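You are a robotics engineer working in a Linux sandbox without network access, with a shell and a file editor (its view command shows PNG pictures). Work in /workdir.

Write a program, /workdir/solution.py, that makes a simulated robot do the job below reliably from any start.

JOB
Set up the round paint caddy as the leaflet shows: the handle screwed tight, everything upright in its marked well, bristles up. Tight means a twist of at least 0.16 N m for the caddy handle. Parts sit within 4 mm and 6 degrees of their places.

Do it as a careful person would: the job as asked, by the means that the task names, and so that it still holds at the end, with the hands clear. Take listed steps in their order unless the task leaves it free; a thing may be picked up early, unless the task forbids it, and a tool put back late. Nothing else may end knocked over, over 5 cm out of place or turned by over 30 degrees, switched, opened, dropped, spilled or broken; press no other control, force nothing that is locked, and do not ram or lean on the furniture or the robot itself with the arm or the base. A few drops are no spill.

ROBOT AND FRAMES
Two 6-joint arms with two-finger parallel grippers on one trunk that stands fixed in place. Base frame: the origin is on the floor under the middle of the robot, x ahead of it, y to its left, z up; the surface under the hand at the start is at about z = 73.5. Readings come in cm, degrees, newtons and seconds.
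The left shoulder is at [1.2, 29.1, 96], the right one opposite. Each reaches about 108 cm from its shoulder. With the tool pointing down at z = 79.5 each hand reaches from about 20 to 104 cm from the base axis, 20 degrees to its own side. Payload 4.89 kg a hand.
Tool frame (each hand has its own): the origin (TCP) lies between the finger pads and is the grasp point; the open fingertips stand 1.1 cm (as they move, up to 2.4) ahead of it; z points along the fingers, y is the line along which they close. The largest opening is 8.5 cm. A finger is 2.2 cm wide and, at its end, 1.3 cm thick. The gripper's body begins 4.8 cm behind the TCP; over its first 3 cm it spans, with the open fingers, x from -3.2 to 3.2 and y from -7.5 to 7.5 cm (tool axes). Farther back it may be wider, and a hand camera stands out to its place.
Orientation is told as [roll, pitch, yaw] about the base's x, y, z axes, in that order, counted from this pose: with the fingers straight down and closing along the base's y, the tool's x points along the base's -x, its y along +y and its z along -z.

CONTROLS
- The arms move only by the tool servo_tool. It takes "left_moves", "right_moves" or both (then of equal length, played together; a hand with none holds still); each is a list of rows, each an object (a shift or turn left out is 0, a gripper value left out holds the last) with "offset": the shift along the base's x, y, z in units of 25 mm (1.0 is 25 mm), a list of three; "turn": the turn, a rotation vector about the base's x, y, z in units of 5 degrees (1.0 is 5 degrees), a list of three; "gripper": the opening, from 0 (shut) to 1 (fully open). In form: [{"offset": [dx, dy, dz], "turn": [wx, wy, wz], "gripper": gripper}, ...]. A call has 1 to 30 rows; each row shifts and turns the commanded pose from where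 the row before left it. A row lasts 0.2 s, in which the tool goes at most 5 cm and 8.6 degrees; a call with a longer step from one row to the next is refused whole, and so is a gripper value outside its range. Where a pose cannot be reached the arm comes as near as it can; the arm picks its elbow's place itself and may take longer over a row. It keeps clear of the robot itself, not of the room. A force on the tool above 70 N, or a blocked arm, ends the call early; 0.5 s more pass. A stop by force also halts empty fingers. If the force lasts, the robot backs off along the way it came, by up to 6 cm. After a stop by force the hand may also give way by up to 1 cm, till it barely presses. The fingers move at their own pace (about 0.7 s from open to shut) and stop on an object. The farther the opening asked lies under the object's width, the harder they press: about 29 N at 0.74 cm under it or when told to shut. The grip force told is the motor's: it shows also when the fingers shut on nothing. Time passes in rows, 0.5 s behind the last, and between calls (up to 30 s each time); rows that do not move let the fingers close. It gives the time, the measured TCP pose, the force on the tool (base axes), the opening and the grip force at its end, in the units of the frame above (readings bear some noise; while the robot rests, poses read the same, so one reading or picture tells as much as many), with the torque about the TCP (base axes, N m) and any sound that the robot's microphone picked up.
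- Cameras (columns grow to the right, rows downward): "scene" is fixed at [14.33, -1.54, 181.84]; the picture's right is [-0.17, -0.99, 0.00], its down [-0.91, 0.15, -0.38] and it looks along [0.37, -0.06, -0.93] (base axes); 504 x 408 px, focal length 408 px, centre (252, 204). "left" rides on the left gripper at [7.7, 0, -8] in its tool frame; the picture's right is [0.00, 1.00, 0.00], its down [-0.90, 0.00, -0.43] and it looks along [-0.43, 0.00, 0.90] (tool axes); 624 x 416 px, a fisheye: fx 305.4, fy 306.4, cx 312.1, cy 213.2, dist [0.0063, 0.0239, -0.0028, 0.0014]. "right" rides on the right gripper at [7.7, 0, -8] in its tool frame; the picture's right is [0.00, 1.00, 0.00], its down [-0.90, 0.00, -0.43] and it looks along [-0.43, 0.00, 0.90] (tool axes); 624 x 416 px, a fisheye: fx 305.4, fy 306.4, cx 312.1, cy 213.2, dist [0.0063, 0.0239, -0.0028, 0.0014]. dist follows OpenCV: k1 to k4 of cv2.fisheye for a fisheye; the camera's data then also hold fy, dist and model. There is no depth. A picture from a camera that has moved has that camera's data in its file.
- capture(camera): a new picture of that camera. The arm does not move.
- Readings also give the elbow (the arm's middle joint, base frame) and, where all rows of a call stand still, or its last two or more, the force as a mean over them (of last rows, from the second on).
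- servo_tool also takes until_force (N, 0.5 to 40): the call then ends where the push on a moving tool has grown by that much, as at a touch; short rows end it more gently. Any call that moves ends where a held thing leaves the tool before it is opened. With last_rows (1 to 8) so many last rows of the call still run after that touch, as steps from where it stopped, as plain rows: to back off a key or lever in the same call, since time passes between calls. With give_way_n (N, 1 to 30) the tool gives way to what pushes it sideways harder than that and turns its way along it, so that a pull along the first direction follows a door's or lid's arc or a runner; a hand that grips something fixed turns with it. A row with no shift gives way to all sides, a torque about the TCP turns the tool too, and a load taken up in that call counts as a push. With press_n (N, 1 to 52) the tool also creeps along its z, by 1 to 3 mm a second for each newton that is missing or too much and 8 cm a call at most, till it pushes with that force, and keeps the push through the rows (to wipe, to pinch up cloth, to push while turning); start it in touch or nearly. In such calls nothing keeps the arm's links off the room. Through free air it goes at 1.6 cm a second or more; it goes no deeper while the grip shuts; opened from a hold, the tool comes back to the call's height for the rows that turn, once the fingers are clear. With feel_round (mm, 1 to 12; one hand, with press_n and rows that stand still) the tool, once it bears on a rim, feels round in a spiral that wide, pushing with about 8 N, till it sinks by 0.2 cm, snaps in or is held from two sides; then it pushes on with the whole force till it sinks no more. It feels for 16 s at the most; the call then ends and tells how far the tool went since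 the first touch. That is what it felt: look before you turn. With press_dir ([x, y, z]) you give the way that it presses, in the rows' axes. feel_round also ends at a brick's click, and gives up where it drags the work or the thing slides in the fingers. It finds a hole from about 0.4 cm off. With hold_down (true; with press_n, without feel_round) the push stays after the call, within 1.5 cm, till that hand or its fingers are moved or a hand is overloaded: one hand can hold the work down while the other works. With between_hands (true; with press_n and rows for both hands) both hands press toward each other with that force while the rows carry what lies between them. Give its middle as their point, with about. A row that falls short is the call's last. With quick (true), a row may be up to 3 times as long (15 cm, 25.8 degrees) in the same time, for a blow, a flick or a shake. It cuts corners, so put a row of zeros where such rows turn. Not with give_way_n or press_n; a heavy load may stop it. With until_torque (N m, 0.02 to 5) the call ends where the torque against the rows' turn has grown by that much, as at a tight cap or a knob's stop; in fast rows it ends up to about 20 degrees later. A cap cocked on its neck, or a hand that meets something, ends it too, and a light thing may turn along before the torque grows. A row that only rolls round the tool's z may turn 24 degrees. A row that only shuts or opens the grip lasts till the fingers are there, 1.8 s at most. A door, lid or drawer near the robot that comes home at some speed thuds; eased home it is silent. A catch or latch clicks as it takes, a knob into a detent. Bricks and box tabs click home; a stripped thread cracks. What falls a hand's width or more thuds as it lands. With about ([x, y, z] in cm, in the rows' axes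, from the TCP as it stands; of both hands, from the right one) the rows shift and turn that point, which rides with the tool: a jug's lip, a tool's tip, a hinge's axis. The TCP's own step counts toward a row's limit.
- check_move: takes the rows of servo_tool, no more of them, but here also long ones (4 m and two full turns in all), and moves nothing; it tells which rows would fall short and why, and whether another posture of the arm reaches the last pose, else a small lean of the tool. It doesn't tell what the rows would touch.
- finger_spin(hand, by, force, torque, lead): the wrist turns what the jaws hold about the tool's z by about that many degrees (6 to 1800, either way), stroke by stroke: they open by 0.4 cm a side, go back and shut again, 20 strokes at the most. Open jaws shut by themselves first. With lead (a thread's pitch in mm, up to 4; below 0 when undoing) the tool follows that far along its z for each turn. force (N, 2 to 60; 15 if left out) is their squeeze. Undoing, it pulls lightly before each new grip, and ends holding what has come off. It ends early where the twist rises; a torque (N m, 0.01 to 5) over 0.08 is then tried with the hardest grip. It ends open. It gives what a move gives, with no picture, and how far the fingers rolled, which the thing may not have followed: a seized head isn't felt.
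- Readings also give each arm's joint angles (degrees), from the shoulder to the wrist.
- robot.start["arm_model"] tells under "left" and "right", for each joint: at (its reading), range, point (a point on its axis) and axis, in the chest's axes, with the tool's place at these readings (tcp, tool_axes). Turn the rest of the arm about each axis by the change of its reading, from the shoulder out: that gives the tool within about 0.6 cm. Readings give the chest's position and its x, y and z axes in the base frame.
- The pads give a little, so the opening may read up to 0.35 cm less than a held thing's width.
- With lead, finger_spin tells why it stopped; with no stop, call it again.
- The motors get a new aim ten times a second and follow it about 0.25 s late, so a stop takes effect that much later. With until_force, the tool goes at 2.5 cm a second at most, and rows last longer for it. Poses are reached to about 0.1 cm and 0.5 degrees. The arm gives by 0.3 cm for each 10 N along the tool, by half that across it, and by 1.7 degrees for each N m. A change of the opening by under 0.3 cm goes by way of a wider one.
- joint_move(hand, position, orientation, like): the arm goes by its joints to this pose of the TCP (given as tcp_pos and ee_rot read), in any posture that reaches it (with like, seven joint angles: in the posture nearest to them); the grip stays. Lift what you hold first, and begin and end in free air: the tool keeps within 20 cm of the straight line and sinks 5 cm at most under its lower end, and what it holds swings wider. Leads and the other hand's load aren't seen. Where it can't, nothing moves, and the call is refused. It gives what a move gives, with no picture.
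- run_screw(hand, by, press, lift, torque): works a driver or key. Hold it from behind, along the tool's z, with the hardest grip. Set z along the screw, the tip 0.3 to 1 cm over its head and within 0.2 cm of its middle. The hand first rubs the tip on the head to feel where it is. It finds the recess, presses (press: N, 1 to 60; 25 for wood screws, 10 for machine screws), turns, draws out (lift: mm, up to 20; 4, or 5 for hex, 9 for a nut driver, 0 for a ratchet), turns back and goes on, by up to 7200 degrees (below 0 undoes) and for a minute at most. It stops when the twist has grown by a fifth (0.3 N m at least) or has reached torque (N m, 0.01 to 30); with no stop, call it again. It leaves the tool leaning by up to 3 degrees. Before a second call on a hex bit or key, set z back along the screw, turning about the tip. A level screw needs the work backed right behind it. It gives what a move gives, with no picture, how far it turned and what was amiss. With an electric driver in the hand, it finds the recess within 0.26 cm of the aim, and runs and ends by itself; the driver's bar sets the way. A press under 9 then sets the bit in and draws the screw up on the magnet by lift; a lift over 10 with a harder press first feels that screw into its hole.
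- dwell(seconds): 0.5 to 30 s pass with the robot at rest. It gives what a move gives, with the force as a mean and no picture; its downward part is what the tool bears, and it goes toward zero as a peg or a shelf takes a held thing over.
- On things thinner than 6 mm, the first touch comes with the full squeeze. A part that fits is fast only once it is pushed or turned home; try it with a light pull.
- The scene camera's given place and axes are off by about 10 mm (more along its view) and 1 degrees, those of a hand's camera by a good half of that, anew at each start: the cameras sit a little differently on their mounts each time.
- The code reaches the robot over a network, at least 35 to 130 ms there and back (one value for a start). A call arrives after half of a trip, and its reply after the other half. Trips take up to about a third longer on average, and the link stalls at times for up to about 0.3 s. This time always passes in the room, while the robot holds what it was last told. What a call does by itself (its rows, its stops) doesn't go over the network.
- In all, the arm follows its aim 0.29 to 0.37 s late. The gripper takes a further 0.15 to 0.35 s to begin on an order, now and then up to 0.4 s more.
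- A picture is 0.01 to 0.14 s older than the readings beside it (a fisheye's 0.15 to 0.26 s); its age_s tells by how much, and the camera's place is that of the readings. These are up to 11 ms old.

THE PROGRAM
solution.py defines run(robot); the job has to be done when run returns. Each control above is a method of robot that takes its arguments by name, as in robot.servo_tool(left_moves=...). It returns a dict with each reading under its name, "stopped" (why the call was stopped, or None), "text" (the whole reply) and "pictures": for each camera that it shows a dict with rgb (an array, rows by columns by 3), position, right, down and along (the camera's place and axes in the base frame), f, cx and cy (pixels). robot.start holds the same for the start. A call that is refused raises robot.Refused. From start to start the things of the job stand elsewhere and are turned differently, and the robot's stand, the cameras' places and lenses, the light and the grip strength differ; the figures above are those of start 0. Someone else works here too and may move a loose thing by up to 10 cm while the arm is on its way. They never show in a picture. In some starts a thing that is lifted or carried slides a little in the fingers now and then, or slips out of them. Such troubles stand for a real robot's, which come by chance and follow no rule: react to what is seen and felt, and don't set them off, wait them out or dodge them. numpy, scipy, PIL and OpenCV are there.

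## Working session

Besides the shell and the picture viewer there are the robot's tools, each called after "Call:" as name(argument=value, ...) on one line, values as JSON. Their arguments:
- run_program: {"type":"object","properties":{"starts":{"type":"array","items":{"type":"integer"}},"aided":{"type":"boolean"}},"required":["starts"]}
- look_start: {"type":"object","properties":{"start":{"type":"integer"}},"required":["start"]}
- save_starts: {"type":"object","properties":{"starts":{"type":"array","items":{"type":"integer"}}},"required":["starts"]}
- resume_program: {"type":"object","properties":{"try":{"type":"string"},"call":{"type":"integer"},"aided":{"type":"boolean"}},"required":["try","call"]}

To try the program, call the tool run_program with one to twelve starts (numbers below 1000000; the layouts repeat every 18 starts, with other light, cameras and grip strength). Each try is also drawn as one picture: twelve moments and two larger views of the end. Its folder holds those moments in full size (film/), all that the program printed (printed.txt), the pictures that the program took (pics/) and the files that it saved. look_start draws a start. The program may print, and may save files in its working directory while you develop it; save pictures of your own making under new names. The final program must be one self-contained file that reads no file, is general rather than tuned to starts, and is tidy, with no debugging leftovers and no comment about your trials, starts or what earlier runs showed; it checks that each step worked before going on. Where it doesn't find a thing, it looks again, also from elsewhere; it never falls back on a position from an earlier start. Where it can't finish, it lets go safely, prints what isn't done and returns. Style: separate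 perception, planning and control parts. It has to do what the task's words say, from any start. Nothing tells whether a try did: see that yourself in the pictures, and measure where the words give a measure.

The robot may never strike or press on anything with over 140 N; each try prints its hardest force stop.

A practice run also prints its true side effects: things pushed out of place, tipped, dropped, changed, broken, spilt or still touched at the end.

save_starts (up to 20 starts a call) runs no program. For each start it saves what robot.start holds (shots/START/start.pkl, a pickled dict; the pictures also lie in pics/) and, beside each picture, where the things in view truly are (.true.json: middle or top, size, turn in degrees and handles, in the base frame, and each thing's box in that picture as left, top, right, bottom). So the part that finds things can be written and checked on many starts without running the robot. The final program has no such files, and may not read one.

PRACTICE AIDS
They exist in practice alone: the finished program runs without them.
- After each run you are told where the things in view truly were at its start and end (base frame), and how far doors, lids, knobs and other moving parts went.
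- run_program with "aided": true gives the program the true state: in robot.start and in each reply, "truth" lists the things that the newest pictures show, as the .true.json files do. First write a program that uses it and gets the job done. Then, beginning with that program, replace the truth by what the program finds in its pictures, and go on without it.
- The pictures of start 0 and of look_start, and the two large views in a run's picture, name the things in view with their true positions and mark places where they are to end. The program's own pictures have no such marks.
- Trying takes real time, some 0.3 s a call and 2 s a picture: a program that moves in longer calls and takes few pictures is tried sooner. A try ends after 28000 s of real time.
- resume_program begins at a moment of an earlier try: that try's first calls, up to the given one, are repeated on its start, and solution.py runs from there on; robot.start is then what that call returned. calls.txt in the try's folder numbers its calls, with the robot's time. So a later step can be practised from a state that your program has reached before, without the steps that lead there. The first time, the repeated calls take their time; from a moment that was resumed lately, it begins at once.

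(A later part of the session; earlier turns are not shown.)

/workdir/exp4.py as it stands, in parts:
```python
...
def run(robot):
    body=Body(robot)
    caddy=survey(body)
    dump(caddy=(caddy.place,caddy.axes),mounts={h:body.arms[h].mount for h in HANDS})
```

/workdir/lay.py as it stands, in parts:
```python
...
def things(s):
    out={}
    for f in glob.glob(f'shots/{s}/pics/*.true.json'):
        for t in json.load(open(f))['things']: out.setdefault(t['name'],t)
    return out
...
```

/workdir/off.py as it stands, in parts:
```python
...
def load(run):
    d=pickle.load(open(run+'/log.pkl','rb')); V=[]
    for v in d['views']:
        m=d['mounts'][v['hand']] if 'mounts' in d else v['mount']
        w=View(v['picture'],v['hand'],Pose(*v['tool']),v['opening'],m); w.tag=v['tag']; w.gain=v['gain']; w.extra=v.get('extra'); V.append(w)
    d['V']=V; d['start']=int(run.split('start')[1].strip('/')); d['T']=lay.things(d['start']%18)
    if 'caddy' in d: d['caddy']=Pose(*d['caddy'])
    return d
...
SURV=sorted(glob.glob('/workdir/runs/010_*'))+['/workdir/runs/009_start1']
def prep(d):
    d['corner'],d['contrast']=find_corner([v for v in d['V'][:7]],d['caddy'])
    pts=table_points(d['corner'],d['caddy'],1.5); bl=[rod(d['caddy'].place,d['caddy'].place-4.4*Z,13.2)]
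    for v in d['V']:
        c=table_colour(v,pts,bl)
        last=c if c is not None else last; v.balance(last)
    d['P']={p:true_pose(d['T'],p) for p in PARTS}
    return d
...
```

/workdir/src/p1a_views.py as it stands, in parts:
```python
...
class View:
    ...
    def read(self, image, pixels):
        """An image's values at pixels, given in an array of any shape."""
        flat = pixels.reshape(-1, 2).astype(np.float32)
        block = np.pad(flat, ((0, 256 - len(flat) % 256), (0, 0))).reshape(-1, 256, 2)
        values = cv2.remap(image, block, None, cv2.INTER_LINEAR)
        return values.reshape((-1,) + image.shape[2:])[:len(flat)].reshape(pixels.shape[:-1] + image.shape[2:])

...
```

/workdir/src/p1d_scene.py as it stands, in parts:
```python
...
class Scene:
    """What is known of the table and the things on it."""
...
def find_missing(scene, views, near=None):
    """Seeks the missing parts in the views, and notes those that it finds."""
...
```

```bash
cd /workdir && cat src/p1c_parts.py src/p1d_scene.py
```

```text
# ======================================================================================
# Perception: the parts
# ======================================================================================

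class Mesh:
    """A part's surface as rings of small faces."""

    def __init__(self, part):
        self.part = part
        rings, colours = [(0.0, 0.0)], []
        for half_width, z, colour in part.profile + ((0.0, part.height, "top"),):
            count = int(np.ceil(np.hypot(half_width - rings[-1][0], z - rings[-1][1]) / 0.45))
            rings += [tuple(ring) for ring in np.linspace(rings[-1], (half_width, z), count + 1)[1:]]
            colours += [colour] * count
        widths, heights = np.array(rings).T
        around = heading(np.arange(0, 360, 11.25 if part.radius > 0.5 else 30.0))
        depths = widths
        if part.flat:
            around = np.array([(x, y, 0.0) for x, y in [(1, k) for k in np.linspace(-1, 1, 9)]])
            around, depths = np.vstack([around, -around]), np.minimum(widths * 10.0, BRUSH_HALF_THICK)
            widths = np.maximum(widths, part.half_width(heights) * (widths == 0))
        self.corners = around * np.column_stack([depths, widths, 0 * widths])[:, None] + heights[:, None, None] * Z
        following = np.roll(self.corners, -1, axis=1)
        self.middles = (self.corners[:-1] + self.corners[1:] + following[:-1] + following[1:]) / 4
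        self.normals = unit(np.cross(following[1:] - self.corners[:-1], self.corners[1:] - following[:-1]))
        self.colours = np.array(colours)

    def covers(self, points, eye):
        """Which of its own points the part hides from an eye; all in the part's frame."""
        sight = points[:, None] + unit(eye - points)[:, None] * np.arange(0.4, 13.0, 0.5)[:, None]
        z = sight[..., 2]
        x, y = np.abs(sight[..., 0]) / self.part.half_depth(z), np.abs(sight[..., 1]) / self.part.half_width(z)
        size = np.maximum(x, y) if self.part.flat else np.hypot(x, y)
        return ((size < 0.94) & (z > 0.05) & (z < self.part.height - 0.05)).any(axis=1)

    def facing(self, eye):
        return (unit(eye - self.middles) * self.normals).sum(axis=-1)

    def outline(self, eye):
        """Points of the silhouette, of sharp edges and of borders between colours, with their tangents and
        outward directions."""
        front, corners = self.facing(eye) > 0, self.corners
        following = np.roll(corners, -1, axis=1)
        sharp = (self.normals * np.roll(self.normals, 1, axis=1)).sum(axis=-1) < 0.3
        along = (front != np.roll(front, 1, axis=1)) | (front & sharp)
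        level = (front[:-1] != front[1:]) | (front[1:] & (self.colours[:-1] != self.colours[1:])[:, None])
        starts = np.vstack([corners[:-1][along], corners[1:-1][level]])
        ends = np.vstack([corners[1:][along], following[1:-1][level]])
        inner = np.vstack([np.where(front[..., None], self.middles, np.roll(self.middles, 1, axis=1))[along],
                           np.where(front[1:, :, None], self.middles[1:], self.middles[:-1])[level]])
        points = (starts + ends) / 2
        seen = ~self.covers(points, eye) & (np.linalg.norm(ends - starts, axis=1) > 0.05)
        return points[seen], unit(ends - starts)[seen], unit(points - inner)[seen]


@lru_cache(maxsize=None)
def mesh_of(part):
    return Mesh(part)


def surface_colours(view, part, pose, blockers=()):
    """The colours that a view shows on a part's surface, with the heights of those places on the part."""
    mesh, eye = mesh_of(part), pose.inverse() @ view.camera().place
    points = mesh.middles[mesh.facing(eye) > 0.35]
    pixels = view.project(pose @ points)
    seen = view.shows(pixels) & ~mesh.covers(points, eye)
    seen[seen] = ~hidden(view, pose @ points[seen], blockers)
    return view.colours(pixels[seen]), points[seen, 2]


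MARKS = {                           # heights on a part at which its colours tell it, the clearest first
    "handle": (9.9, 6.0, 4.0, 2.0, 0.3),
    "beaker": (2.8, 4.8, 0.9),
    "pot": (5.8, 3.4, 1.2),
    "jar": (6.6, 4.3, 1.5),
    "glitter": (9.0, 9.8, 8.4),
    "metallic": (9.0, 9.8, 8.1),
    "wide chip brush": (9.6, 0.7, 3.8, 6.5, 12.1, 14.0, 16.1),
    "narrow chip brush": (9.6, 0.7, 3.8, 6.5, 12.1, 14.0, 16.1),
    "round brush": (7.0, 1.0, 4.5, 9.5, 11.0, 13.8),
}


def likeness(views, part, feet, axes, blockers=()):
    """How well the pictures' colours agree with a part that has its foot and its axis in each of these places.
    Its colours have to show across its width, and neither beside it nor beyond its ends."""
    total, weight = np.zeros(len(feet)), np.zeros(len(feet))
    marks = MARKS[part.kind]
    for view in views:
        to_eye = unit(view.camera().place - feet - axes * marks[0])
        side = unit(np.cross(axes, Z if part.flat else to_eye))
        front = np.cross(side, axes)
        for z in marks:
            colour, width, middle = part.colour_at(z), part.half_width(z), feet + axes * z
            face = middle + front * part.half_depth(z) * 0.8
            inside = view.project(np.stack([face - 0.6 * width * side, face + 0.6 * width * side]))
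            score = view.likeness(colour, inside).mean(axis=0)
            if colour in COLOURS or colour == "black":
                outside = view.project(np.stack([middle - (width + 0.7) * side, middle + (width + 0.7) * side]))
                score *= 1.0 - 0.8 * view.likeness(colour, outside).mean(axis=0)
            seen = (view.shows(inside).all(axis=0) & ~hidden(view, face, blockers)) * (2.0 if z == marks[0] else 1.0)
            total, weight = total + seen * score, weight + seen
    return total / np.maximum(weight + 1.0, min(len(views), 2) * (len(marks) + 1.0) * (0.5 if blockers else 1.0))


def guess_poses(views, part, spots, directions, count):
    """The likeliest poses of a part that has its clearest mark at one of the spots and points in one of the
    directions."""
    mark = MARKS[part.kind][0]
    if len(directions) > 1:
        total, seen = np.zeros(len(spots)), np.zeros(len(spots))
        for view in views:
            pixels = view.project(spots)
            shown = view.shows(pixels)
            total, seen = total + shown * view.likeness(part.colour_at(mark), pixels), seen + shown
        share = total / np.maximum(seen, min(len(views), 2))
        best = np.argsort(-share)[:100000 // len(directions)]
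        spots = spots[best[share[best] > 0.25]]
    axes = np.tile(directions, (len(spots), 1))
    feet = np.repeat(spots, len(directions), axis=0) - axes * mark
    scores, poses = likeness(views, part, feet, axes), []
    while len(poses) < count and len(scores) and scores.max() > 0.2:
        best = np.argmax(scores)
        poses.append(Pose(feet[best], axes_from(axes[best], np.cross(axes[best], Z) + 1e-6 * Y)))
        apart = np.linalg.norm(feet - feet[best], axis=1) + 4.0 * np.linalg.norm(axes - axes[best], axis=1)
        scores[apart < 2.5] = 0.0
    return poses


def shifts(*vectors):
    return [np.r_[vector, 0.0, 0.0, 0.0] for vector in vectors]


def turns(*rotation_vectors):
    return [np.r_[0.0, 0.0, 0.0, vector] for vector in rotation_vectors]


def fit_part(views, part, pose, freedoms, pivot=None, blockers=(), stiffness=0.3):
    """Fits a part's outline to the pictures. Each freedom is a shift and a turn about the pivot, as far as the
    pose may be off. Gives the pose and the share of the outline in sight that fits."""
    freedoms = np.array(freedoms).reshape(-1, 6)
    pivot = pose @ (Z * part.height / 2) if pivot is None else pivot

    def moved(values):
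        shift, rotation = np.split(values @ freedoms, 2)
        return Pose(pivot + shift, turn(rotation)) @ pose.shifted(-pivot)

    def outlines(values):
        """For each view: the outline's pixels, its normals and how the pixels move with each freedom."""
        now = moved(values)
        for view in views:
            local, tangents, outward = mesh_of(part).outline(now.inverse() @ view.camera().place)
            pixels, normals = pixel_normals(view, now @ local, outward @ now.axes.T, tangents @ now.axes.T)
            seen = view.shows(pixels)
            seen[seen] = ~hidden(view, now @ local[seen], [*blockers, *view.other_hand])
            slopes = [(view.project(moved(values + 0.01 * step) @ local[seen]) - pixels[seen]) / 0.01
                      for step in np.eye(len(values))]
            if seen.sum() >= 8:
                yield view, pixels[seen], normals[seen], np.reshape(slopes, (len(values), seen.sum(), 2))

    values = np.zeros(len(freedoms))
    for span, blur in ((1.0, 3.0), (0.35, 1.8), (0.12, 1.2)):
        seen_outlines = list(outlines(values))
        travel = np.max([np.abs(slopes).max(axis=(1, 2)) for *_, slopes in seen_outlines] + [0.0 * values], axis=0)
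        count = int(np.clip(np.prod(2.0 + 2.0 * span * travel / blur), 50, 5000))
        tried = np.vstack([0.0 * values, np.random.default_rng(0).uniform(-span, span, (count, len(values)))])
        scores = -stiffness * ((values + tried) ** 2).sum(axis=1)
        for view, pixels, normals, slopes in seen_outlines:
            scores += view.edginess(pixels + np.tensordot(tried, slopes, 1), normals, blur).sum(axis=1)
        values = values + tried[np.argmax(scores)]

    share = 0.0
    for reach in (3.0, 2.0):
        rates, offsets, in_sight = [np.zeros((0, len(values)))], [[]], 0
        for view, pixels, normals, slopes in outlines(values):
            edges, strength = find_edges(view, pixels, normals, reach,
                                         lambda colours, rise: np.linalg.norm(rise / (colours + 0.05), axis=-1))
            used, in_sight = strength > 0.045, in_sight + len(pixels)
            rates.append((slopes * normals).sum(axis=-1).T[used])
            offsets.append(((edges - pixels) * normals).sum(axis=1)[used])
        rates, offsets, step = np.vstack(rates), np.concatenate(offsets), 0.0 * values
        for _ in range(6):
            weighted = rates.T / (1.0 + (offsets - rates @ step) ** 2)
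            step = np.linalg.solve(weighted @ rates + stiffness * 10.0 * np.eye(len(values)),
                                   weighted @ offsets - stiffness * 10.0 * values)
        values, share = values + step, (np.abs(offsets - rates @ step) < 1.3).sum() / max(in_sight, 30)
    return moved(values), float(share)


def nearest_views(views, point, count):
    """The views that show a point from nearest."""
    showing = [view for view in views if view.shows(view.project(point))]
    return sorted(showing, key=lambda view: np.linalg.norm(view.camera().place - point))[:count]


def upright(pose):
    return pose.z[2] > 0.97


def examine(views, part, guess, blockers, slack=1.0):
    """Refines the pose of a part that stands or lies somewhere. Gives the pose and how well the pictures bear
    it out, from 0 to 1. From a single picture, the part's height and slope are taken as they are."""
    views = nearest_views(views, guess @ (Z * part.height / 2), 4)
    freedoms = shifts(X * slack, Y * slack)
    if not upright(guess):
        freedoms += turns(Z * 6.0 * slack)
    pose, share = fit_part(views, part, guess, freedoms, blockers=blockers)
    if len(views) > 1 and not upright(guess) and share > 0.3:
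        level = unit(np.cross(pose.z, Z))
        freedoms = shifts(0.5 * X, 0.5 * Y, 0.8 * Z) + turns(2.0 * Z, 7.0 * level) + turns(15.0 * pose.z) * part.flat
        sloping, sloping_share = fit_part(views, part, pose, freedoms, blockers=blockers)
        if sloping_share > share + 0.1:
            pose, share = sloping, sloping_share
    return pose, share * float(likeness(views, part, pose.place[None], pose.z[None], blockers)[0])


def wrong_paint(views, part, pose, blockers):
    """How badly a bottle's body fits the paint that this part holds, from 0 to 1. Pearl is warmer than silver,
    and paler when set against the cap, which has the same light."""
    if part.kind not in ("glitter", "metallic"):
        return 0.0
    golds, pearls = [], []
    for view in nearest_views(views, pose @ (Z * 5.0), 5):
        colours, heights = surface_colours(view, part, pose, blockers)
        body, cap = (np.log(colours[(heights > low) & (heights < high)] + 0.05) for low, high in ((2, 7), (8.2, 10)))
        grey = body[colour_match("silver", body) > 0.5]
        if len(body) >= 15:
            golds.append(colour_match("gold", body).mean())
        if len(grey) >= 15 and len(cap) >= 5:
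            pearls.append(np.median(grey.mean(axis=1)) - np.median(cap[:, 0]) + 2.5 * np.median(grey[:, 0] - grey[:, 2]))
    gold = ramp(np.mean(golds), 0.05, 0.5) if golds else 0.5
    pearl = ramp(np.mean(pearls), -0.67, 0.33) if pearls else 0.5
    if part.kind == "glitter":
        pearl = 0.0
    return float(1.0 - {"gold": gold, "pearl": (1 - gold) * pearl, "silver": (1 - gold) * (1 - pearl)}[part.colour_at(3.0)])


# ======================================================================================
# Perception: what is where
# ======================================================================================

BELIEVABLE = 0.33                   # the least that pictures have to bear out of a part


class Scene:
    """What is known of the table and the things on it."""

    def __init__(self, corner, caddy):
        self.corner, self.caddy = corner, caddy
        self.loose = {}             # part: the pose in which it was last seen
        self.seated = set()
        self.missing = set(PARTS)   # not seen yet, or not found again where they were
        self.rails = []             # of the brush rest

    def pose_of(self, part):
        return self.caddy @ seat_of(part) if part in self.seated else self.loose[part]

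    def note(self, part, pose):
        self.loose[part] = pose
        self.missing.discard(part)
        self.seated.discard(part)

    def note_seated(self, part):
        self.forget(part)
        self.seated.add(part)

    def forget(self, part):
        self.loose.pop(part, None)
        self.missing.discard(part)
        self.seated.discard(part)

    def note_rest(self):
        """The rest's two rails run across under the brushes as they first lie."""
        for part in set(BRUSHES) & set(self.loose):
            pose = Pose(self.loose[part].place, axes_from(Z, self.loose[part].z)).at_height(TABLE_Z)
            self.rails += [box((-4.5, y - 0.5, 0.0), (4.5, y + 0.5, REST_HEIGHT)).moved(pose) for y in RAILS]

    def table(self):
        return furniture(self.corner)[0]

    def supports(self):
        """What parts may rest on, besides the table."""
        return [rod(self.caddy.place, self.caddy.place - Z * CADDY_HEIGHT, CADDY_RADIUS)] + self.rails

    def parts(self, but=()):
        known = [part for part in PARTS if part not in but and (part in self.seated or part in self.loose)]
        return [solid.moved(self.pose_of(part)) for part in known for solid in part.solids()]

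    def things(self, but=()):
        stud = rod(self.caddy.place, self.caddy.place + Z * STUD_HEIGHT, 0.5)
        return furniture(self.corner)[1:] + self.parts(but) + [stud] * (HANDLE not in but)

    def blockers(self, but=()):
        """What may hide a part from a camera."""
        return self.supports()[:1] + furniture(self.corner)[2:5] + self.parts({*but, *self.missing})

    def empty_wells(self):
        return [part for part in PARTS[1:] if part not in self.seated]


def stances(scene, part, near):
    """The ways in which a part may rest, the most usual first: spots for its clearest mark, and directions.
    It is sought leaning only around the place `near`."""
    mark, depth = MARKS[part.kind][0], float(part.half_depth(part.height / 2) if part.is_brush else part.radius)
    flat_ground = scene.corner @ level_grid((0.0, -112.0), (44.0, 0.0), 0.45, 0.0).reshape(-1, 3)
    on_caddy = np.linalg.norm((flat_ground - scene.caddy.place)[:, :2], axis=1) < CADDY_RADIUS
    ground = flat_ground + Z * CADDY_HEIGHT * on_caddy[:, None]
    wells = np.array([scene.caddy @ seat_of(other).place for other in PARTS if other not in scene.seated])
    level = heading(np.arange(0, 360, 5.0 if part.is_brush else 10.0))
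    standing = (np.vstack([ground, wells]) + Z * mark, Z[None])
    lying = (ground + Z * depth, level)
    yield from ((flat_ground + Z * (REST_HEIGHT + depth), level), lying) if part.is_brush else (standing, lying)
    if part.is_brush:
        yield wells + Z * mark, Z[None]
    if near is not None:
        around = flat_ground[np.linalg.norm((flat_ground - near)[:, :2], axis=1) < 22.0][::2]
        slopes = np.radians([-50.0, -36.0, -24.0, -12.0, 12.0, 24.0, 36.0, 50.0, 64.0, 77.0])
        yield (np.vstack([around + Z * z for z in np.arange(1.0, 13.0, 1.0)]),
               np.vstack([heading(np.arange(0, 360, 9.0 / np.cos(a))) * np.cos(a) + Z * np.sin(a) for a in slopes]))


def axis_points(part, pose):
    return pose @ (Z * np.linspace(0.5, part.height - 0.5, 12)[:, None])


def sightings(scene, views, kin, near):
    """Poses at which the views show parts of one kind in places that nothing else fills, with their qualities."""
    part, found = kin[0], []
    filled = furniture(scene.corner) + scene.parts(scene.missing)
    for spots, directions in stances(scene, part, near):
        for solid in filled:
            spots = spots[solid.distance(spots) > 0.2]
        for guess in guess_poses(views, part, spots, directions, len(kin) + 4):
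            pose, quality = examine(views, part, guess, scene.blockers())
            if quality > BELIEVABLE and gap(axis_points(part, pose), filled) > 0.1:
                found.append((quality, part, pose))
        if sum(quality > BELIEVABLE + 0.1 for quality, _, _ in apart(found)) >= len(kin):
            break
    return found


def apart(found):
    """The best of sightings that overlap."""
    kept, filled = [], []
    for quality, part, pose in sorted(found, key=lambda sighting: -sighting[0]):
        if gap(axis_points(part, pose), filled) > 0.1:
            kept.append((quality, part, pose))
            filled += [solid.moved(pose) for solid in part.solids()]
    return kept


def find_missing(scene, views, near=None):
    """Seeks the missing parts in the views, and notes those that it finds."""
    kinds = {}
    for part in PARTS:
        if part in scene.missing:
            kinds.setdefault(part.kind, []).append(part)
    found = apart([sighting for kin in kinds.values() for sighting in sightings(scene, views, kin, near)])
    for kind, kin in kinds.items():
        poses = [pose for _, part, pose in found if part.kind == kind][:len(kin)]
        misfit = np.array([[wrong_paint(views, part, pose, scene.blockers()) for part in kin] for pose in poses])
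        for row, column in zip(*linear_sum_assignment(misfit.reshape(len(poses), len(kin)))):
            if misfit[row, column] < (0.9 if len(poses) == len(kin) else 0.4):
                scene.note(kin[column], poses[row])


def in_plain_sight(scene, view, part):
    points = axis_points(part, scene.pose_of(part))
    seen = view.shows(view.project(points)) & ~hidden(view, points, scene.blockers([part]))
    return seen.mean() > 0.6 and seen[-3] and np.linalg.norm(points[5] - view.camera().place) < 48.0


def recheck(scene, views):
    """Refits the loose parts that the views show; those that are gone become missing."""
    for part in PARTS:
        if part in scene.loose:
            showing = [view for view in views if in_plain_sight(scene, view, part)]
            if showing:
                pose, quality = examine(showing, part, scene.loose[part], scene.blockers([part]))
                if quality > BELIEVABLE - 0.08:
                    scene.note(part, pose)
                else:
                    scene.missing.add(part)


def seat_error(scene, views, part):
    """How far a part is from its seat, and how far it leans; None if the pictures don't show it there."""
    seat, blockers = scene.caddy @ seat_of(part), scene.blockers([part])
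    views = nearest_views(views, seat @ (Z * part.height * 0.7), 3)
    freedoms = shifts(Z * 1.0) + turns(5.0 * X, 5.0 * Y) * part.is_brush + shifts(0.3 * X, 0.3 * Y) * (len(views) > 1)
    pose, share = fit_part(views, part, seat, freedoms, seat.place + Z * WELL_DEPTH / 2, blockers)
    if share * likeness(views, part, pose.place[None], pose.z[None], blockers)[0] < 0.2:
        return None
    return float(np.linalg.norm((pose.place - seat.place))), angle_between(pose.z, Z)


def fit_held(views, part, tool, held, slack, blockers=()):
    """Refits a part that is between the pads, where it can slide and swing about the line along which they close.
    `held` is its pose in the tool's frame; `slack` tells how far it may be off across and along the fingers, and
    how far it may have swung. Gives its new pose in that frame and the share of its outline that fits."""
    freedoms = shifts(tool.x * slack[0], tool.z * slack[1]) + turns(tool.y * slack[2])
    pose, share = fit_part(views, part, tool @ held, freedoms, tool.place, blockers)
    return tool.inverse() @ pose, share


def picture_shift(view, part, held, other):
    """By how many pixels two poses of a held part differ in the holding hand's picture."""
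    points = axis_points(part, Pose())
    pixels, other_pixels = (view.project(view.tool @ pose @ points) for pose in (held, other))
    seen = view.shows(pixels)
    return float(np.linalg.norm(pixels - other_pixels, axis=1)[seen].max(initial=0.0))
```

```bash
cd /workdir && cat src/p2a_arm.py src/p3a_robot.py dev.py exp4.py off.py t.py
```

```text
# ======================================================================================
# Planning: what the arms reach, and what they would touch
# ======================================================================================

@dataclass
class Posture:
    """An arm with its elbow up: its joints' places, from the shoulder to the wrist."""
    chain: list
    stretch: float                  # from the shoulder to the forearm's end
    roll: float                     # the last joint
    bend: float                     # the last but one, 0 with the tool square to the elbow's axis

    @property
    def usable(self):
        return 26.0 < self.stretch < 81.0 and abs(self.roll) < 166.0 and abs(self.bend) < 68.0


def posture(hand, tool):
    side = SIDE[hand]
    base = BASE_AXIS * (1.0, side, 1.0)
    wrist = tool.place - TOOL_LENGTH * tool.z
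    span = max(np.linalg.norm((wrist - base)[:2]), WRIST_OFFSET + 0.1)
    ahead = heading(bearing(wrist - base) + side * np.degrees(np.arcsin(WRIST_OFFSET / span)))
    across = np.cross(Z, ahead)
    link = unit(np.cross(tool.z, across))
    inward = -side * WRIST_OFFSET * across
    forearm_end = wrist - WRIST_LINK * link - inward
    stretch = float(np.linalg.norm(forearm_end - base))
    cosine = (stretch ** 2 + UPPER_ARM ** 2 - FOREARM ** 2) / (2 * stretch * UPPER_ARM)
    elbow = base + UPPER_ARM * turn(-across * np.degrees(np.arccos(np.clip(cosine, -1, 1)))) @ unit(forearm_end - base)
    roll = np.degrees(np.arctan2(np.cross(link, tool.x) @ tool.z, -link @ tool.x))
    return Posture([base + inward, elbow + inward, elbow, forearm_end, forearm_end + inward, wrist],
                   stretch, float(roll), float(np.degrees(np.arcsin(np.clip(tool.z @ across, -1, 1)))))


LINK_RADII = (6.5, 6.5, 5.0, 5.0, 5.0)


def arm_solids(hand, tool, opening):
    """A whole arm as an obstacle."""
    chain = posture(hand, tool).chain
    links = [rod(a - 5.0 * unit(b - a), b + 5.0 * unit(b - a), r) for a, b, r in zip(chain, chain[1:], LINK_RADII)]
    return links + [solid.moved(tool) for solid in hand_solids(opening)]


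@lru_cache(maxsize=None)
def hand_points(opening):
    return np.vstack([solid.surface(0.7 if index < 8 else 1.5) for index, solid in enumerate(hand_solids(opening))])


def gap(points, obstacles, enough=4.0):
    """The least distance between points and obstacles, counted up to `enough`."""
    middle = (points.min(axis=0) + points.max(axis=0)) / 2
    extent = np.linalg.norm(points - middle, axis=1).max()
    least = enough
    for solid in obstacles:
        if solid.distance(middle) < extent + least:
            least = min(least, solid.distance(points).min())
    return float(least)


def clearance(hand, tools, opening, obstacles, load=None, enough=4.0):
    """The least room that the arm, the hand and its load (points in the tool's frame) have at these poses."""
    local = hand_points(round(opening, 1))
    if load is not None:
        local = np.vstack([local, load])
    least = enough
    for tool in tools:
        chain = np.array(posture(hand, tool).chain[2:])
        spine = np.vstack([np.linspace(a, b, 8) for a, b in zip(chain, chain[1:])])
        least = min(least, gap(tool @ local, obstacles, least), gap(spine, obstacles, least + 6.0) - 6.0)
    return least


def sweep(hand, start, end, shares=None):
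    """Poses on the straight way between two, with the wrist rolling the way that its joint allows."""
    swing = turn_vector(turn_onto(start.z, end.z))
    twist = turn_vector(start.axes.T @ turn(-swing) @ end.axes)[2]
    wanted = posture(hand, start).roll - posture(hand, end).roll
    twist = wanted + wrapped(twist - wanted)
    if shares is None:
        steps = max(np.linalg.norm(end.place - start.place) / 2.5, np.hypot(np.linalg.norm(swing), twist) / 12.0)
        shares = np.linspace(0.0, 1.0, int(steps) + 2)[1:]
    return [Pose(start.place + s * (end.place - start.place), turn(swing * s) @ start.axes @ turn(Z * twist * s))
            for s in shares]


def reachable(hand, tools):
    return all(posture(hand, tool).usable for tool in tools)


def camera_pose(place, yaw, dip):
    """The tool pose that puts the hand's camera at a place, looking `dip` degrees under the horizon."""
    axes = tool_axes(yaw, 64.5 - dip)
    return Pose(np.array(place) - axes @ CAMERA_IN_TOOL.place, axes)


# ======================================================================================
# Control: moves and readings
# ======================================================================================

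ROW_SHIFT, ROW_TURN, MOST_ROWS = 2.5, 5.0, 30


class Arm:
    """One arm. It keeps count of the commanded pose, from which the robot counts each row."""

    def __init__(self, body, hand):
        self.body, self.hand = body, hand
        self.mount = np.zeros(6)
        self.aim = self.tool

    def reading(self, name):
        return np.array(self.body.state[f"{self.hand}_{name}"], float)

    @property
    def tool(self):
        angles = Rotation.from_euler("xyz", self.reading("ee_rot"), degrees=True)
        return Pose(self.reading("tcp_pos"), angles.as_matrix() @ FINGERS_DOWN)

    @property
    def opening(self):
        return float(self.reading("opening"))

    def play(self, rows, **options):
        """Plays rows. Gives the reason if the robot stopped early."""
        for first in range(0, len(rows), MOST_ROWS):
            stopped = self.body.call("servo_tool", **{f"{self.hand}_moves": rows[first:first + MOST_ROWS]}, **options)
            if stopped:
                self.aim = self.tool
                return stopped
        return None

    def rows_to(self, goal, stride):
        """Rows for a straight way that begins and ends gently; `stride` is the longest row."""
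        way = [self.aim] + sweep(self.hand, self.aim, goal)
        turned = sum(np.linalg.norm(turn_vector(b.axes @ a.axes.T)) for a, b in zip(way, way[1:]))
        count = max(np.linalg.norm(goal.place - self.aim.place) / stride, turned / min(8.0, 3.0 * stride))
        speeds = np.ones(1) if count < 0.5 else np.r_[0.4, np.ones(int(np.ceil(count - 0.8))), 0.4]
        rows = []
        for pose in sweep(self.hand, self.aim, goal, np.cumsum(speeds) / speeds.sum()):
            rows.append({"offset": ((pose.place - self.aim.place) / ROW_SHIFT).tolist(),
                         "turn": (turn_vector(pose.axes @ self.aim.axes.T) / ROW_TURN).tolist()})
            self.aim = pose
        return rows

    def move(self, *goals, stride=4.0, opening=None, **options):
        """Goes through the goals. Gives the reason if the robot stopped early."""
        rows = [row for goal in goals for row in self.rows_to(goal, stride)]
        if opening is not None:
            rows[0]["gripper"] = opening / FULL_OPENING
        stopped = self.play(rows, **options)
        if not stopped and np.linalg.norm(self.tool.place - self.aim.place) > 1.0:
            self.aim, stopped = self.tool, "the arm fell short"
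        return stopped

    def grip(self, opening):
        self.play([{"gripper": float(np.clip(opening / FULL_OPENING, 0.0, 1.0))}])

    def force(self):
        self.body.call("dwell", seconds=0.5)
        return self.reading("mean force")

    def look(self):
        self.body.call("dwell", seconds=0.5)
        picture = self.body.robot.capture(camera=self.hand)["pictures"][self.hand]
        return View(picture, self.hand, self.tool, self.opening, self.mount)


class Body:
    """The robot with its latest readings."""

    def __init__(self, robot):
        self.robot, self.state = robot, robot.start
        self.arms = {hand: Arm(self, hand) for hand in HANDS}

    def call(self, control, **arguments):
        try:
            self.state = getattr(self.robot, control)(**arguments)
        except self.robot.Refused as refusal:
            raise Trouble(f"{control} was refused: {refusal}") from refusal
        return self.state["stopped"]


import pickle, sys
np.set_printoptions(precision=2, suppress=True, linewidth=160)
LOG = open('log.txt', 'w')
def log(*a):
    print(*a, file=LOG); LOG.flush()
VIEWS = []
def keep(view, tag):
    VIEWS.append(dict(tag=tag, hand=view.hand, tool=(view.tool.place, view.tool.axes), opening=view.opening, mount=view.mount.copy(), gain=view.gain.copy(),
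        picture=dict(rgb=view.rgb.astype(np.uint8), position=view.nominal.place, right=view.nominal.x, down=view.nominal.y, along=view.nominal.z, f=view.focal[0], fy=view.focal[1], cx=view.centre[0], cy=view.centre[1], dist=view.distortion)))
    return view
def dump(**k):
    pickle.dump(dict(views=VIEWS, **k), open('log.pkl', 'wb'))
def truth(body, name):
    return next(t for t in body.state['truth'] if all(w in t['name'] for w in name.split()))
def rd(arm):
    return f"{arm.tool.place} {arm.reading('ee_rot')} F{arm.reading('wrist_force')} T{arm.reading('ft_torque')} o{arm.opening} g{arm.reading('grasp_force')} t{arm.body.state['clock']}"
def survey(body):
    L,R=body.arms['left'],body.arms['right']
    for a in (L,R):
        a.move(a.aim.at_height(107),Pose((50,SIDE[a.hand]*45,107),FINGERS_DOWN))
    views=[]
    for a in (L,R):
        s=SIDE[a.hand]
        if a is L:
            a.move(camera_pose((52,s*8,114),0,68)); v=keep(a.look(),'first'); views.append(v)
            caddy,m=spot_caddy([v],(48,-25),(95,25)); log('spot',caddy.place,bearing(caddy.x),m)
        c=caddy.place
        for off,yaw,dip,tag in (((-11,0,20),0,60,'calib'),((-8,-s*10,24),s*60,58,'calib'),((-8,s*10,24),-s*60,58,'calib'),((-4,s*27,36),0,84,'survey'),((-24,s*20,32),0,58,'survey'),((-22,s*42,34),0,62,'survey')):
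            g=camera_pose(c+off,yaw,dip); p=posture(a.hand,g)
            while not posture(a.hand,g).usable: g=g.shifted(2*unit((BASE_AXIS*(1,s,1)-g.place)*(1,1,0))*(1 if p.stretch>50 else -1))
            log(a.move(g),p.stretch); views.append(keep(a.look(),tag))
        a.move(Pose((50,s*45,107),FINGERS_DOWN))
        caddy,q=fit_caddy(views,caddy,calibrate=HANDS[:1+(a is R)],reaches=(20,14,8,5,3,2)); log(caddy.place,bearing(caddy.x),q,L.mount,R.mount)
    return caddy
def run(robot):
    body=Body(robot)
    caddy=survey(body)
    dump(caddy=(caddy.place,caddy.axes),mounts={h:body.arms[h].mount for h in HANDS})
"""offline helpers"""
import glob,pickle,lay,vz,sys
src=''.join(open(f).read() for f in sorted(glob.glob('/workdir/src/p[0-2]*.py')))
exec(compile(src,'src','exec'))
np.set_printoptions(precision=2, suppress=True, linewidth=160)
def load(run):
    d=pickle.load(open(run+'/log.pkl','rb')); V=[]
    for v in d['views']:
        m=d['mounts'][v['hand']] if 'mounts' in d else v['mount']
        w=View(v['picture'],v['hand'],Pose(*v['tool']),v['opening'],m); w.tag=v['tag']; w.gain=v['gain']; w.extra=v.get('extra'); V.append(w)
    d['V']=V; d['start']=int(run.split('start')[1].strip('/')); d['T']=lay.things(d['start']%18)
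    if 'caddy' in d: d['caddy']=Pose(*d['caddy'])
    return d
def true_pose(T,part):
    t=next(t for k,t in T.items() if all(w in k for w in part.name.split()))
    if part.is_brush:
        a=heading(t['yaw']-90); return Pose(np.array(t['centre'])-8.4*a,axes_from(a,np.cross(a,Z)))
    return Pose(t['centre'][:2]+[TABLE_Z])
def crop(view,c,size,res=0.05,up=Z):
    cam=view.camera().place; n=unit(cam-c); u=unit(np.cross(up,n)); w=np.cross(u,n)
    a,b=np.meshgrid(np.arange(-size[0]/2,size[0]/2,res),np.arange(-size[1]/2,size[1]/2,res))
    m=view.project(c+a[...,None]*u+b[...,None]*w).astype(np.float32)
    return cv2.remap(view.rgb.astype(np.uint8),m[...,0],m[...,1],cv2.INTER_CUBIC)
SURV=sorted(glob.glob('/workdir/runs/010_*'))+['/workdir/runs/009_start1']
def prep(d):
    d['corner'],d['contrast']=find_corner([v for v in d['V'][:7]],d['caddy'])
    pts=table_points(d['corner'],d['caddy'],1.5); bl=[rod(d['caddy'].place,d['caddy'].place-4.4*Z,13.2)]
    for v in d['V']:
        c=table_colour(v,pts,bl)
        last=c if c is not None else last; v.balance(last)
    d['P']={p:true_pose(d['T'],p) for p in PARTS}
    return d
def blockers_of(d,but=None):
    return [rod(d['caddy'].place,d['caddy'].place-4.4*Z,13.2)]+[s.moved(P) for p,P in d['P'].items() if p is not but for s in p.solids()]
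exec(open('off.py').read())
import time
from multiprocessing import Pool
def f(r):
    cv2.setNumThreads(1); t=time.time()
    d=prep(load(r)); V=d['V'][:13]
    sc=Scene(d['corner'],d['caddy']); find_missing(sc,V); t1=time.time()-t; recheck(sc,V)
    return f"{d['start']} {t1:.0f} {time.time()-t:.0f}s "+' '.join('MISS' if p in sc.missing else f"{np.linalg.norm(sc.loose[p].place-d['P'][p].place):.2f}" for p in PARTS)+' | '+' '.join(f"{wrong_paint(V,p,d['P'][p],sc.blockers([p])):.2f}" for p in VESSELS[3:])+' | '+' '.join(f"{sc.loose[p].place[2]:.2f},{sc.loose[p].z[2]:.2f}" for p in BRUSHES if p in sc.loose)
print('\n'.join(Pool(2).map(f,SURV)))
```

```bash
cd /workdir && cat lay.py && python3 -c "
import lay
T=lay.things(0)
for k,v in T.items(): print(k,{a:b for a,b in v.items() if a!='name'})
" && ls runs | tail -30 && cat exp2.py | head -120
```

```text
import json,glob,numpy as np
def things(s):
    out={}
    for f in glob.glob(f'shots/{s}/pics/*.true.json'):
        for t in json.load(open(f))['things']: out.setdefault(t['name'],t)
    return out
short={'round paint caddy':'C','sealed base coat jar':'jar','sealed silver glitter bottle':'sgl','sealed gold glitter bottle':'ggl','sealed silver metallic bottle':'sil','sealed gold metallic bottle':'gol','sealed pearl metallic bottle':'prl','sealed flake pot':'pot','blue mixing beaker':'bkr','fine detail brush':'fin','narrow chip brush':'nar','wide chip brush':'wid','caddy handle':'hdl','little moon picture':'moon'}
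if __name__=='__main__':
  for s in range(18):
    T=things(s)
    print(s,' '.join(f"{v}({T[k]['centre'][0]:.0f},{T[k]['centre'][1]:.0f}"+(f",{T[k]['yaw']:.0f}" if v in('C','wid') else '')+')' for k,v in short.items() if k in T))
round paint caddy {'centre': [58.5, -6.0, 76.3], 'size': [26.4, 26.4, 5.7], 'yaw': -90.0, 'tilt': 0, 'foot_top_z': [73.5, 79.2], 'box': [183, 162, 278, 253]}
sealed base coat jar {'centre': [43.1, -26.6, 77.2], 'size': [5.6, 5.6, 7.4], 'yaw': 142.0, 'tilt': 0, 'foot_top_z': [73.5, 80.9], 'box': [302, 232, 327, 259]}
sealed silver glitter bottle {'centre': [52.8, 27.6, 79.3], 'size': [3.5, 3.5, 11.6], 'yaw': -42.0, 'tilt': 0, 'foot_top_z': [73.5, 85.1], 'box': [96, 229, 120, 252]}
sealed gold glitter bottle {'centre': [50.8, -46.4, 79.3], 'size': [3.5, 3.5, 11.6], 'yaw': 131.0, 'tilt': 0, 'foot_top_z': [73.5, 85.1], 'box': [368, 195, 390, 219]}
sealed silver metallic bottle {'centre': [50.5, -24.3, 78.6], 'size': [3.5, 3.5, 10.2], 'yaw': -87.0, 'tilt': 0, 'foot_top_z': [73.5, 83.7], 'box': [293, 208, 309, 232]}
sealed gold metallic bottle {'centre': [53.1, 11.4, 78.6], 'size': [3.5, 3.5, 10.2], 'yaw': 113.0, 'tilt': 0, 'foot_top_z': [73.5, 83.7], 'box': [160, 219, 178, 242]}
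sealed pearl metallic bottle {'centre': [51.5, 18.2, 78.6], 'size': [3.5, 3.5, 10.2], 'yaw': 6.0, 'tilt': 0, 'foot_top_z': [73.5, 83.7], 'box': [134, 228, 154, 251]}
sealed flake pot {'centre': [49.0, 40.1, 76.8], 'size': [4.4, 4.4, 6.6], 'yaw': -11.0, 'tilt': 0, 'foot_top_z': [73.5, 80.1], 'box': [49, 252, 75, 274]}
blue mixing beaker {'centre': [44.5, 18.8, 76.3], 'size': [5.0, 5.0, 5.6], 'yaw': -174.0, 'tilt': 0, 'foot_top_z': [73.5, 79.1], 'box': [133, 256, 156, 279]}
fine detail brush {'centre': [72.1, -29.3, 75.1], 'size': [0.8, 0.8, 16.8], 'yaw': 10.0, 'tilt': 90, 'foot_top_z': [74.7, 75.5], 'box': [275, 147, 326, 164]}
narrow chip brush {'centre': [67.7, -30.1, 75.1], 'size': [2.6, 0.9, 16.8], 'yaw': 10.0, 'tilt': 90, 'foot_top_z': [74.6, 75.6], 'box': [279, 156, 334, 179]}
wide chip brush {'centre': [61.0, -31.3, 75.1], 'size': [5.1, 0.9, 16.8], 'yaw': 10.0, 'tilt': 90, 'foot_top_z': [74.6, 75.6], 'box': [288, 172, 345, 199]}
caddy handle {'centre': [61.5, -44.3, 79.1], 'size': [3.6, 3.6, 11.2], 'yaw': -122.0, 'tilt': 0, 'foot_top_z': [73.5, 84.7], 'box': [351, 159, 373, 187]}
little moon picture {'centre': [69.5, -56.5, 79.8], 'size': [15.0, 1.5, 11.0], 'yaw': -90.0, 'tilt': 0, 'foot_top_z': [74.3, 85.3], 'box': [365, 132, 419, 157]}
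brass knob {'centre': [55.0, -54.5, 74.4], 'size': [2.6, 2.6, 1.8], 'yaw': 90.0, 'tilt': 0, 'foot_top_z': [73.5, 75.3], 'box': [392, 191, 402, 201]}
002_start1
003_start1
004_start0
004_start1
004_start10
004_start11
005_start1
006_start10
007_start1
008_start1
009_start1
010_start108
010_start110
010_start112
010_start114
010_start115
010_start117
010_start118
010_start119
010_start120
010_start121
010_start123
010_start124
def run(robot):
    body=Body(robot); L,R=body.arms['left'],body.arms['right']
    T0=robot.start['truth']
    L.mount[:]=[-0.013,-0.134,1.16,-0.46,-0.425,-0.138]; R.mount[:]=[0.287,-0.702,-0.1,-0.29,-0.495,0.809]
    caddy=caddy_pose(69.925,10.159,-92.44)
    R.move(Pose((52,-42,107),FINGERS_DOWN))
    a=L
    for part,nm,gz in ((VESSELS[6],'gold metallic',10.2),(VESSELS[0],'beaker',5.9),(VESSELS[1],'flake',7.2)):
        h=next(t for t in T0 if nm in t['name']); foot=np.array(h['centre'][:2]+[TABLE_Z])
        g=Pose(foot+Z*gz,tool_axes(0))
        a.move(a.aim.at_height(97),g.at_height(97),g.shifted(7*Z),opening=6.5); keep(a.look(),'hover'); a.move(g,stride=1.5); a.grip(0); log('held',nm,rd(a))
        held=a.tool.inverse()@Pose(foot); log(held.place)
        a.move(g.at_height(97),stride=2); log('weight',a.force())
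        mouth=(caddy@seat_of(part)).at_height(CADDY_TOP).place
        up=Pose(mouth+Z*0.7)@held.inverse()
        a.move(up.at_height(97),up,stride=2); keep(a.look(),'over')
        offs=[(0,0),(.1,0),(.17,0),(.25,0),(.4,0),(-.12,0),(-.2,0),(0,.12),(0,.2),(0,-.2),(0,-.4)] if 'gold' in nm else [(0,0),(.15,0),(-.15,0),(0,.25)]
        for o in offs:
            u=up.shifted((*o,0)); a.move(u); e0=(a.tool@held).place-mouth
            s=a.move(u.shifted(-(5.5 if o==(0,0) else 2.2)*Z),stride=0.25,until_force=5); log(o,e0,(a.tool@held).place-mouth,bool(s),a.reading('wrist_force'),a.reading('ft_torque'))
            if s and o!=(0,0):
                a.play([{}]*5,press_n=6); a.aim=a.tool; log('    press',(a.tool@held).place-mouth,a.reading('mean force'),a.reading('ft_torque'),a.reading('ee_rot'))
            a.move(u,stride=1)
        u=up.shifted((.25,.2,0)); a.move(u); a.move(u.shifted(-2*Z),stride=.25,until_force=5)
        a.play([{}]*5,press_n=8,feel_round=5); a.aim=a.tool; log('feel',(a.tool@held).place-mouth,rd(a),body.state['text'].split('chest axes')[-1][55:],body.state['stopped'])
        s=a.move(a.aim.shifted(-4.5*Z),stride=0.4,until_force=8); log('down',(a.tool@held).place-mouth,rd(a))
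        a.grip(2*part.sections[-1][0]+1); a.move(a.aim.shifted(8*Z)); keep(a.look(),'after'); log(truth(body,nm),mouth,truth(body,'paint caddy'))
    dump(truth=T0)
```

View /workdir/start0/pics/000_scene.png

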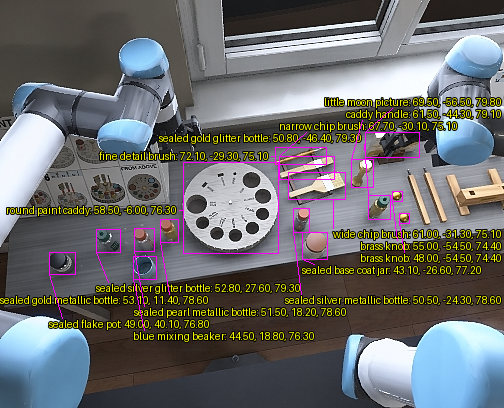

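```bash
cd /workdir && python3 lay.py && cat > t3.py <<'E'
exec(open('off.py').read())
import cProfile,pstats
cv2.setNumThreads(1)
d=prep(load(SURV[1])); V=d['V'][:13]
sc=Scene(d['corner'],d['caddy'])
cProfile.run('find_missing(sc,V)','/tmp/prof')
pstats.Stats('/tmp/prof').sort_stats('cumtime').print_stats(22)
E
python3 t3.py | tail -32
```

```text
0 C(58,-6,-90) jar(43,-27) sgl(53,28) ggl(51,-46) sil(50,-24) gol(53,11) prl(52,18) pot(49,40) bkr(44,19) fin(72,-29) nar(68,-30) wid(61,-31,10) hdl(62,-44) moon(70,-56)
1 C(70,10,-92) jar(58,-11) sgl(58,34) ggl(59,-22) sil(65,-32) gol(65,47) prl(58,41) pot(69,32) bkr(65,58) fin(86,-15) nar(81,-14) wid(74,-14,-2) hdl(65,-15) moon(80,-42)
2 C(72,-0,-87) jar(61,-19) sgl(67,45) ggl(72,-37) sil(71,-24) gol(66,21) prl(63,27) pot(74,19) bkr(67,35) fin(91,-24) nar(87,-25) wid(80,-25,6) hdl(66,-41)
3 C(74,0,-94) jar(68,-41) sgl(75,43) ggl(72,-22) sil(60,-26) gol(67,38) prl(60,32) pot(62,22) bkr(72,26) fin(92,-24) nar(88,-25) wid(81,-27,13) hdl(61,-19)
4 C(82,-9,-90) jar(68,-33) sgl(76,9) ggl(65,-50) sil(67,-42) gol(77,28) prl(78,19) pot(69,29) bkr(69,16) fin(95,-41) nar(91,-40) wid(84,-38,-17) hdl(76,-30)
5 C(68,-1,-90) jar(58,-23) sgl(60,40) ggl(54,-40) sil(56,-33) gol(60,30) prl(53,24) pot(62,18) bkr(68,38) fin(84,-24) nar(79,-25) wid(73,-25,5) hdl(80,-37)
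6 C(61,5,-92) jar(61,-23) sgl(55,31) ggl(58,-35) sil(82,-3) gol(65,25) prl(63,35) pot(59,24) bkr(59,44) fin(82,-23) nar(77,-22) wid(70,-22,-3) hdl(54,-13) moon(74,-46)
7 C(68,-11,-90) jar(66,-33) sgl(52,21) ggl(64,-46) sil(56,-49) gol(55,8) prl(67,19) pot(60,15) bkr(60,34) fin(87,-39) nar(82,-38) wid(76,-38,-3) hdl(59,-37)
8 C(74,9,-90) jar(62,-11) sgl(69,42) ggl(70,-28) sil(61,-24) gol(58,29) prl(66,49) pot(71,27) bkr(65,35) fin(90,-20) nar(85,-20) wid(78,-20,1) hdl(71,-11)
9 C(83,-2,0) jar(65,-20) sgl(65,24) ggl(63,-42) sil(70,-31) gol(75,18) prl(71,43) pot(80,29) bkr(67,33) fin(98,-30) nar(93,-30) wid(86,-29,-6) hdl(76,-24)
10 C(66,4,6) jar(49,-31) sgl(54,49) ggl(56,-35) sil(61,-25) gol(49,26) prl(56,38) pot(49,41) bkr(62,32) fin(82,-20) nar(78,-20) wid(71,-21,4) hdl(57,-14) moon(74,-46)
11 C(63,4,-178) jar(55,-23) sgl(41,28) ggl(49,-30) sil(55,-14) gol(47,39) prl(44,3) pot(60,24) bkr(50,27) fin(75,-20) nar(71,-20) wid(64,-20,3) hdl(47,-14) moon(70,-46)
12 C(66,9,91) jar(52,-9) sgl(52,38) ggl(64,-28) sil(62,-10) gol(49,24) prl(56,50) pot(61,43) bkr(65,34) fin(82,-17) nar(77,-16) wid(71,-16,-3) hdl(52,-19)
13 C(76,-5,-93) jar(66,-25) sgl(58,10) ggl(79,-47) sil(69,-33) gol(75,32) prl(58,19) pot(64,21) bkr(72,16) fin(89,-33) nar(84,-33) wid(77,-34,2) hdl(62,-42)
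14 C(73,-1,-92) jar(60,-19) sgl(64,31) ggl(62,-37) sil(66,-30) gol(64,46) prl(65,20) pot(75,18) bkr(72,32) fin(92,-25) nar(87,-25) wid(80,-25,0) hdl(70,-20)
15 C(78,-6,-90) jar(67,-26) sgl(68,14) ggl(68,-37) sil(82,-43) gol(79,12) prl(65,25) pot(72,35) bkr(77,22) fin(97,-32) nar(93,-32) wid(86,-30,-12) hdl(67,-44)
16 C(62,4,-92) jar(80,-2) sgl(61,23) ggl(55,-24) sil(59,-37) gol(50,22) prl(60,29) pot(62,41) bkr(53,38) fin(75,-23) nar(70,-22) wid(64,-22,-7) hdl(55,-15) moon(74,-46)
17 C(74,-11,-90) jar(70,-35) sgl(71,31) ggl(61,-35) sil(60,-50) gol(68,7) prl(69,23) pot(73,16) bkr(64,16) fin(91,-38) nar(87,-37) wid(80,-35,-16) hdl(68,-49)
Mon Dec 21 12:02:36 2026    /tmp/prof

         3106518 function calls (3083667 primitive calls) in 30.647 seconds

   Ordered by: cumulative time
   List reduced from 310 to 22 due to restriction <22>

   ncalls  tottime  percall  cumtime  percall filename:lineno(function)
        1    0.000    0.000   30.647   30.647 {built-in method builtins.exec}
        1    0.000    0.000   30.647   30.647 <string>:1(<module>)
        1    0.001    0.001   30.647   30.647 src:925(find_missing)
        9    0.037    0.004   30.237    3.360 src:899(sightings)
       62    1.603    0.026   18.599    0.300 src:657(likeness)
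       10    0.056    0.006   18.320    1.832 src:679(guess_poses)
       52    0.003    0.000   11.562    0.222 src:773(examine)
       70    0.382    0.005   10.243    0.146 src:711(fit_part)
    12069    7.778    0.001    9.873    0.001 src:349(project)
     1630    0.187    0.000    5.380    0.003 src:721(outlines)
     2671    0.043    0.000    4.737    0.002 src:384(likeness)
    80310    4.424    0.000    4.424    0.000 {method 'reduce' of 'numpy.ufunc' objects}
     2854    0.734    0.000    4.205    0.001 src:407(hidden)
     8277    0.120    0.000    3.601    0.000 src:367(read)
      768    0.921    0.001    3.572    0.005 src:390(edginess)
      258    0.525    0.002    2.357    0.009 src:314(colour_match)
     8277    1.891    0.000    1.891    0.000 {remap}
    10810    0.400    0.000    1.572    0.000 src:31(unit)
    20151    0.025    0.000    1.522    0.000 {method 'sum' of 'numpy.ndarray' objects}
     4139    0.395    0.000    1.356    0.000 src:111(distance)
```

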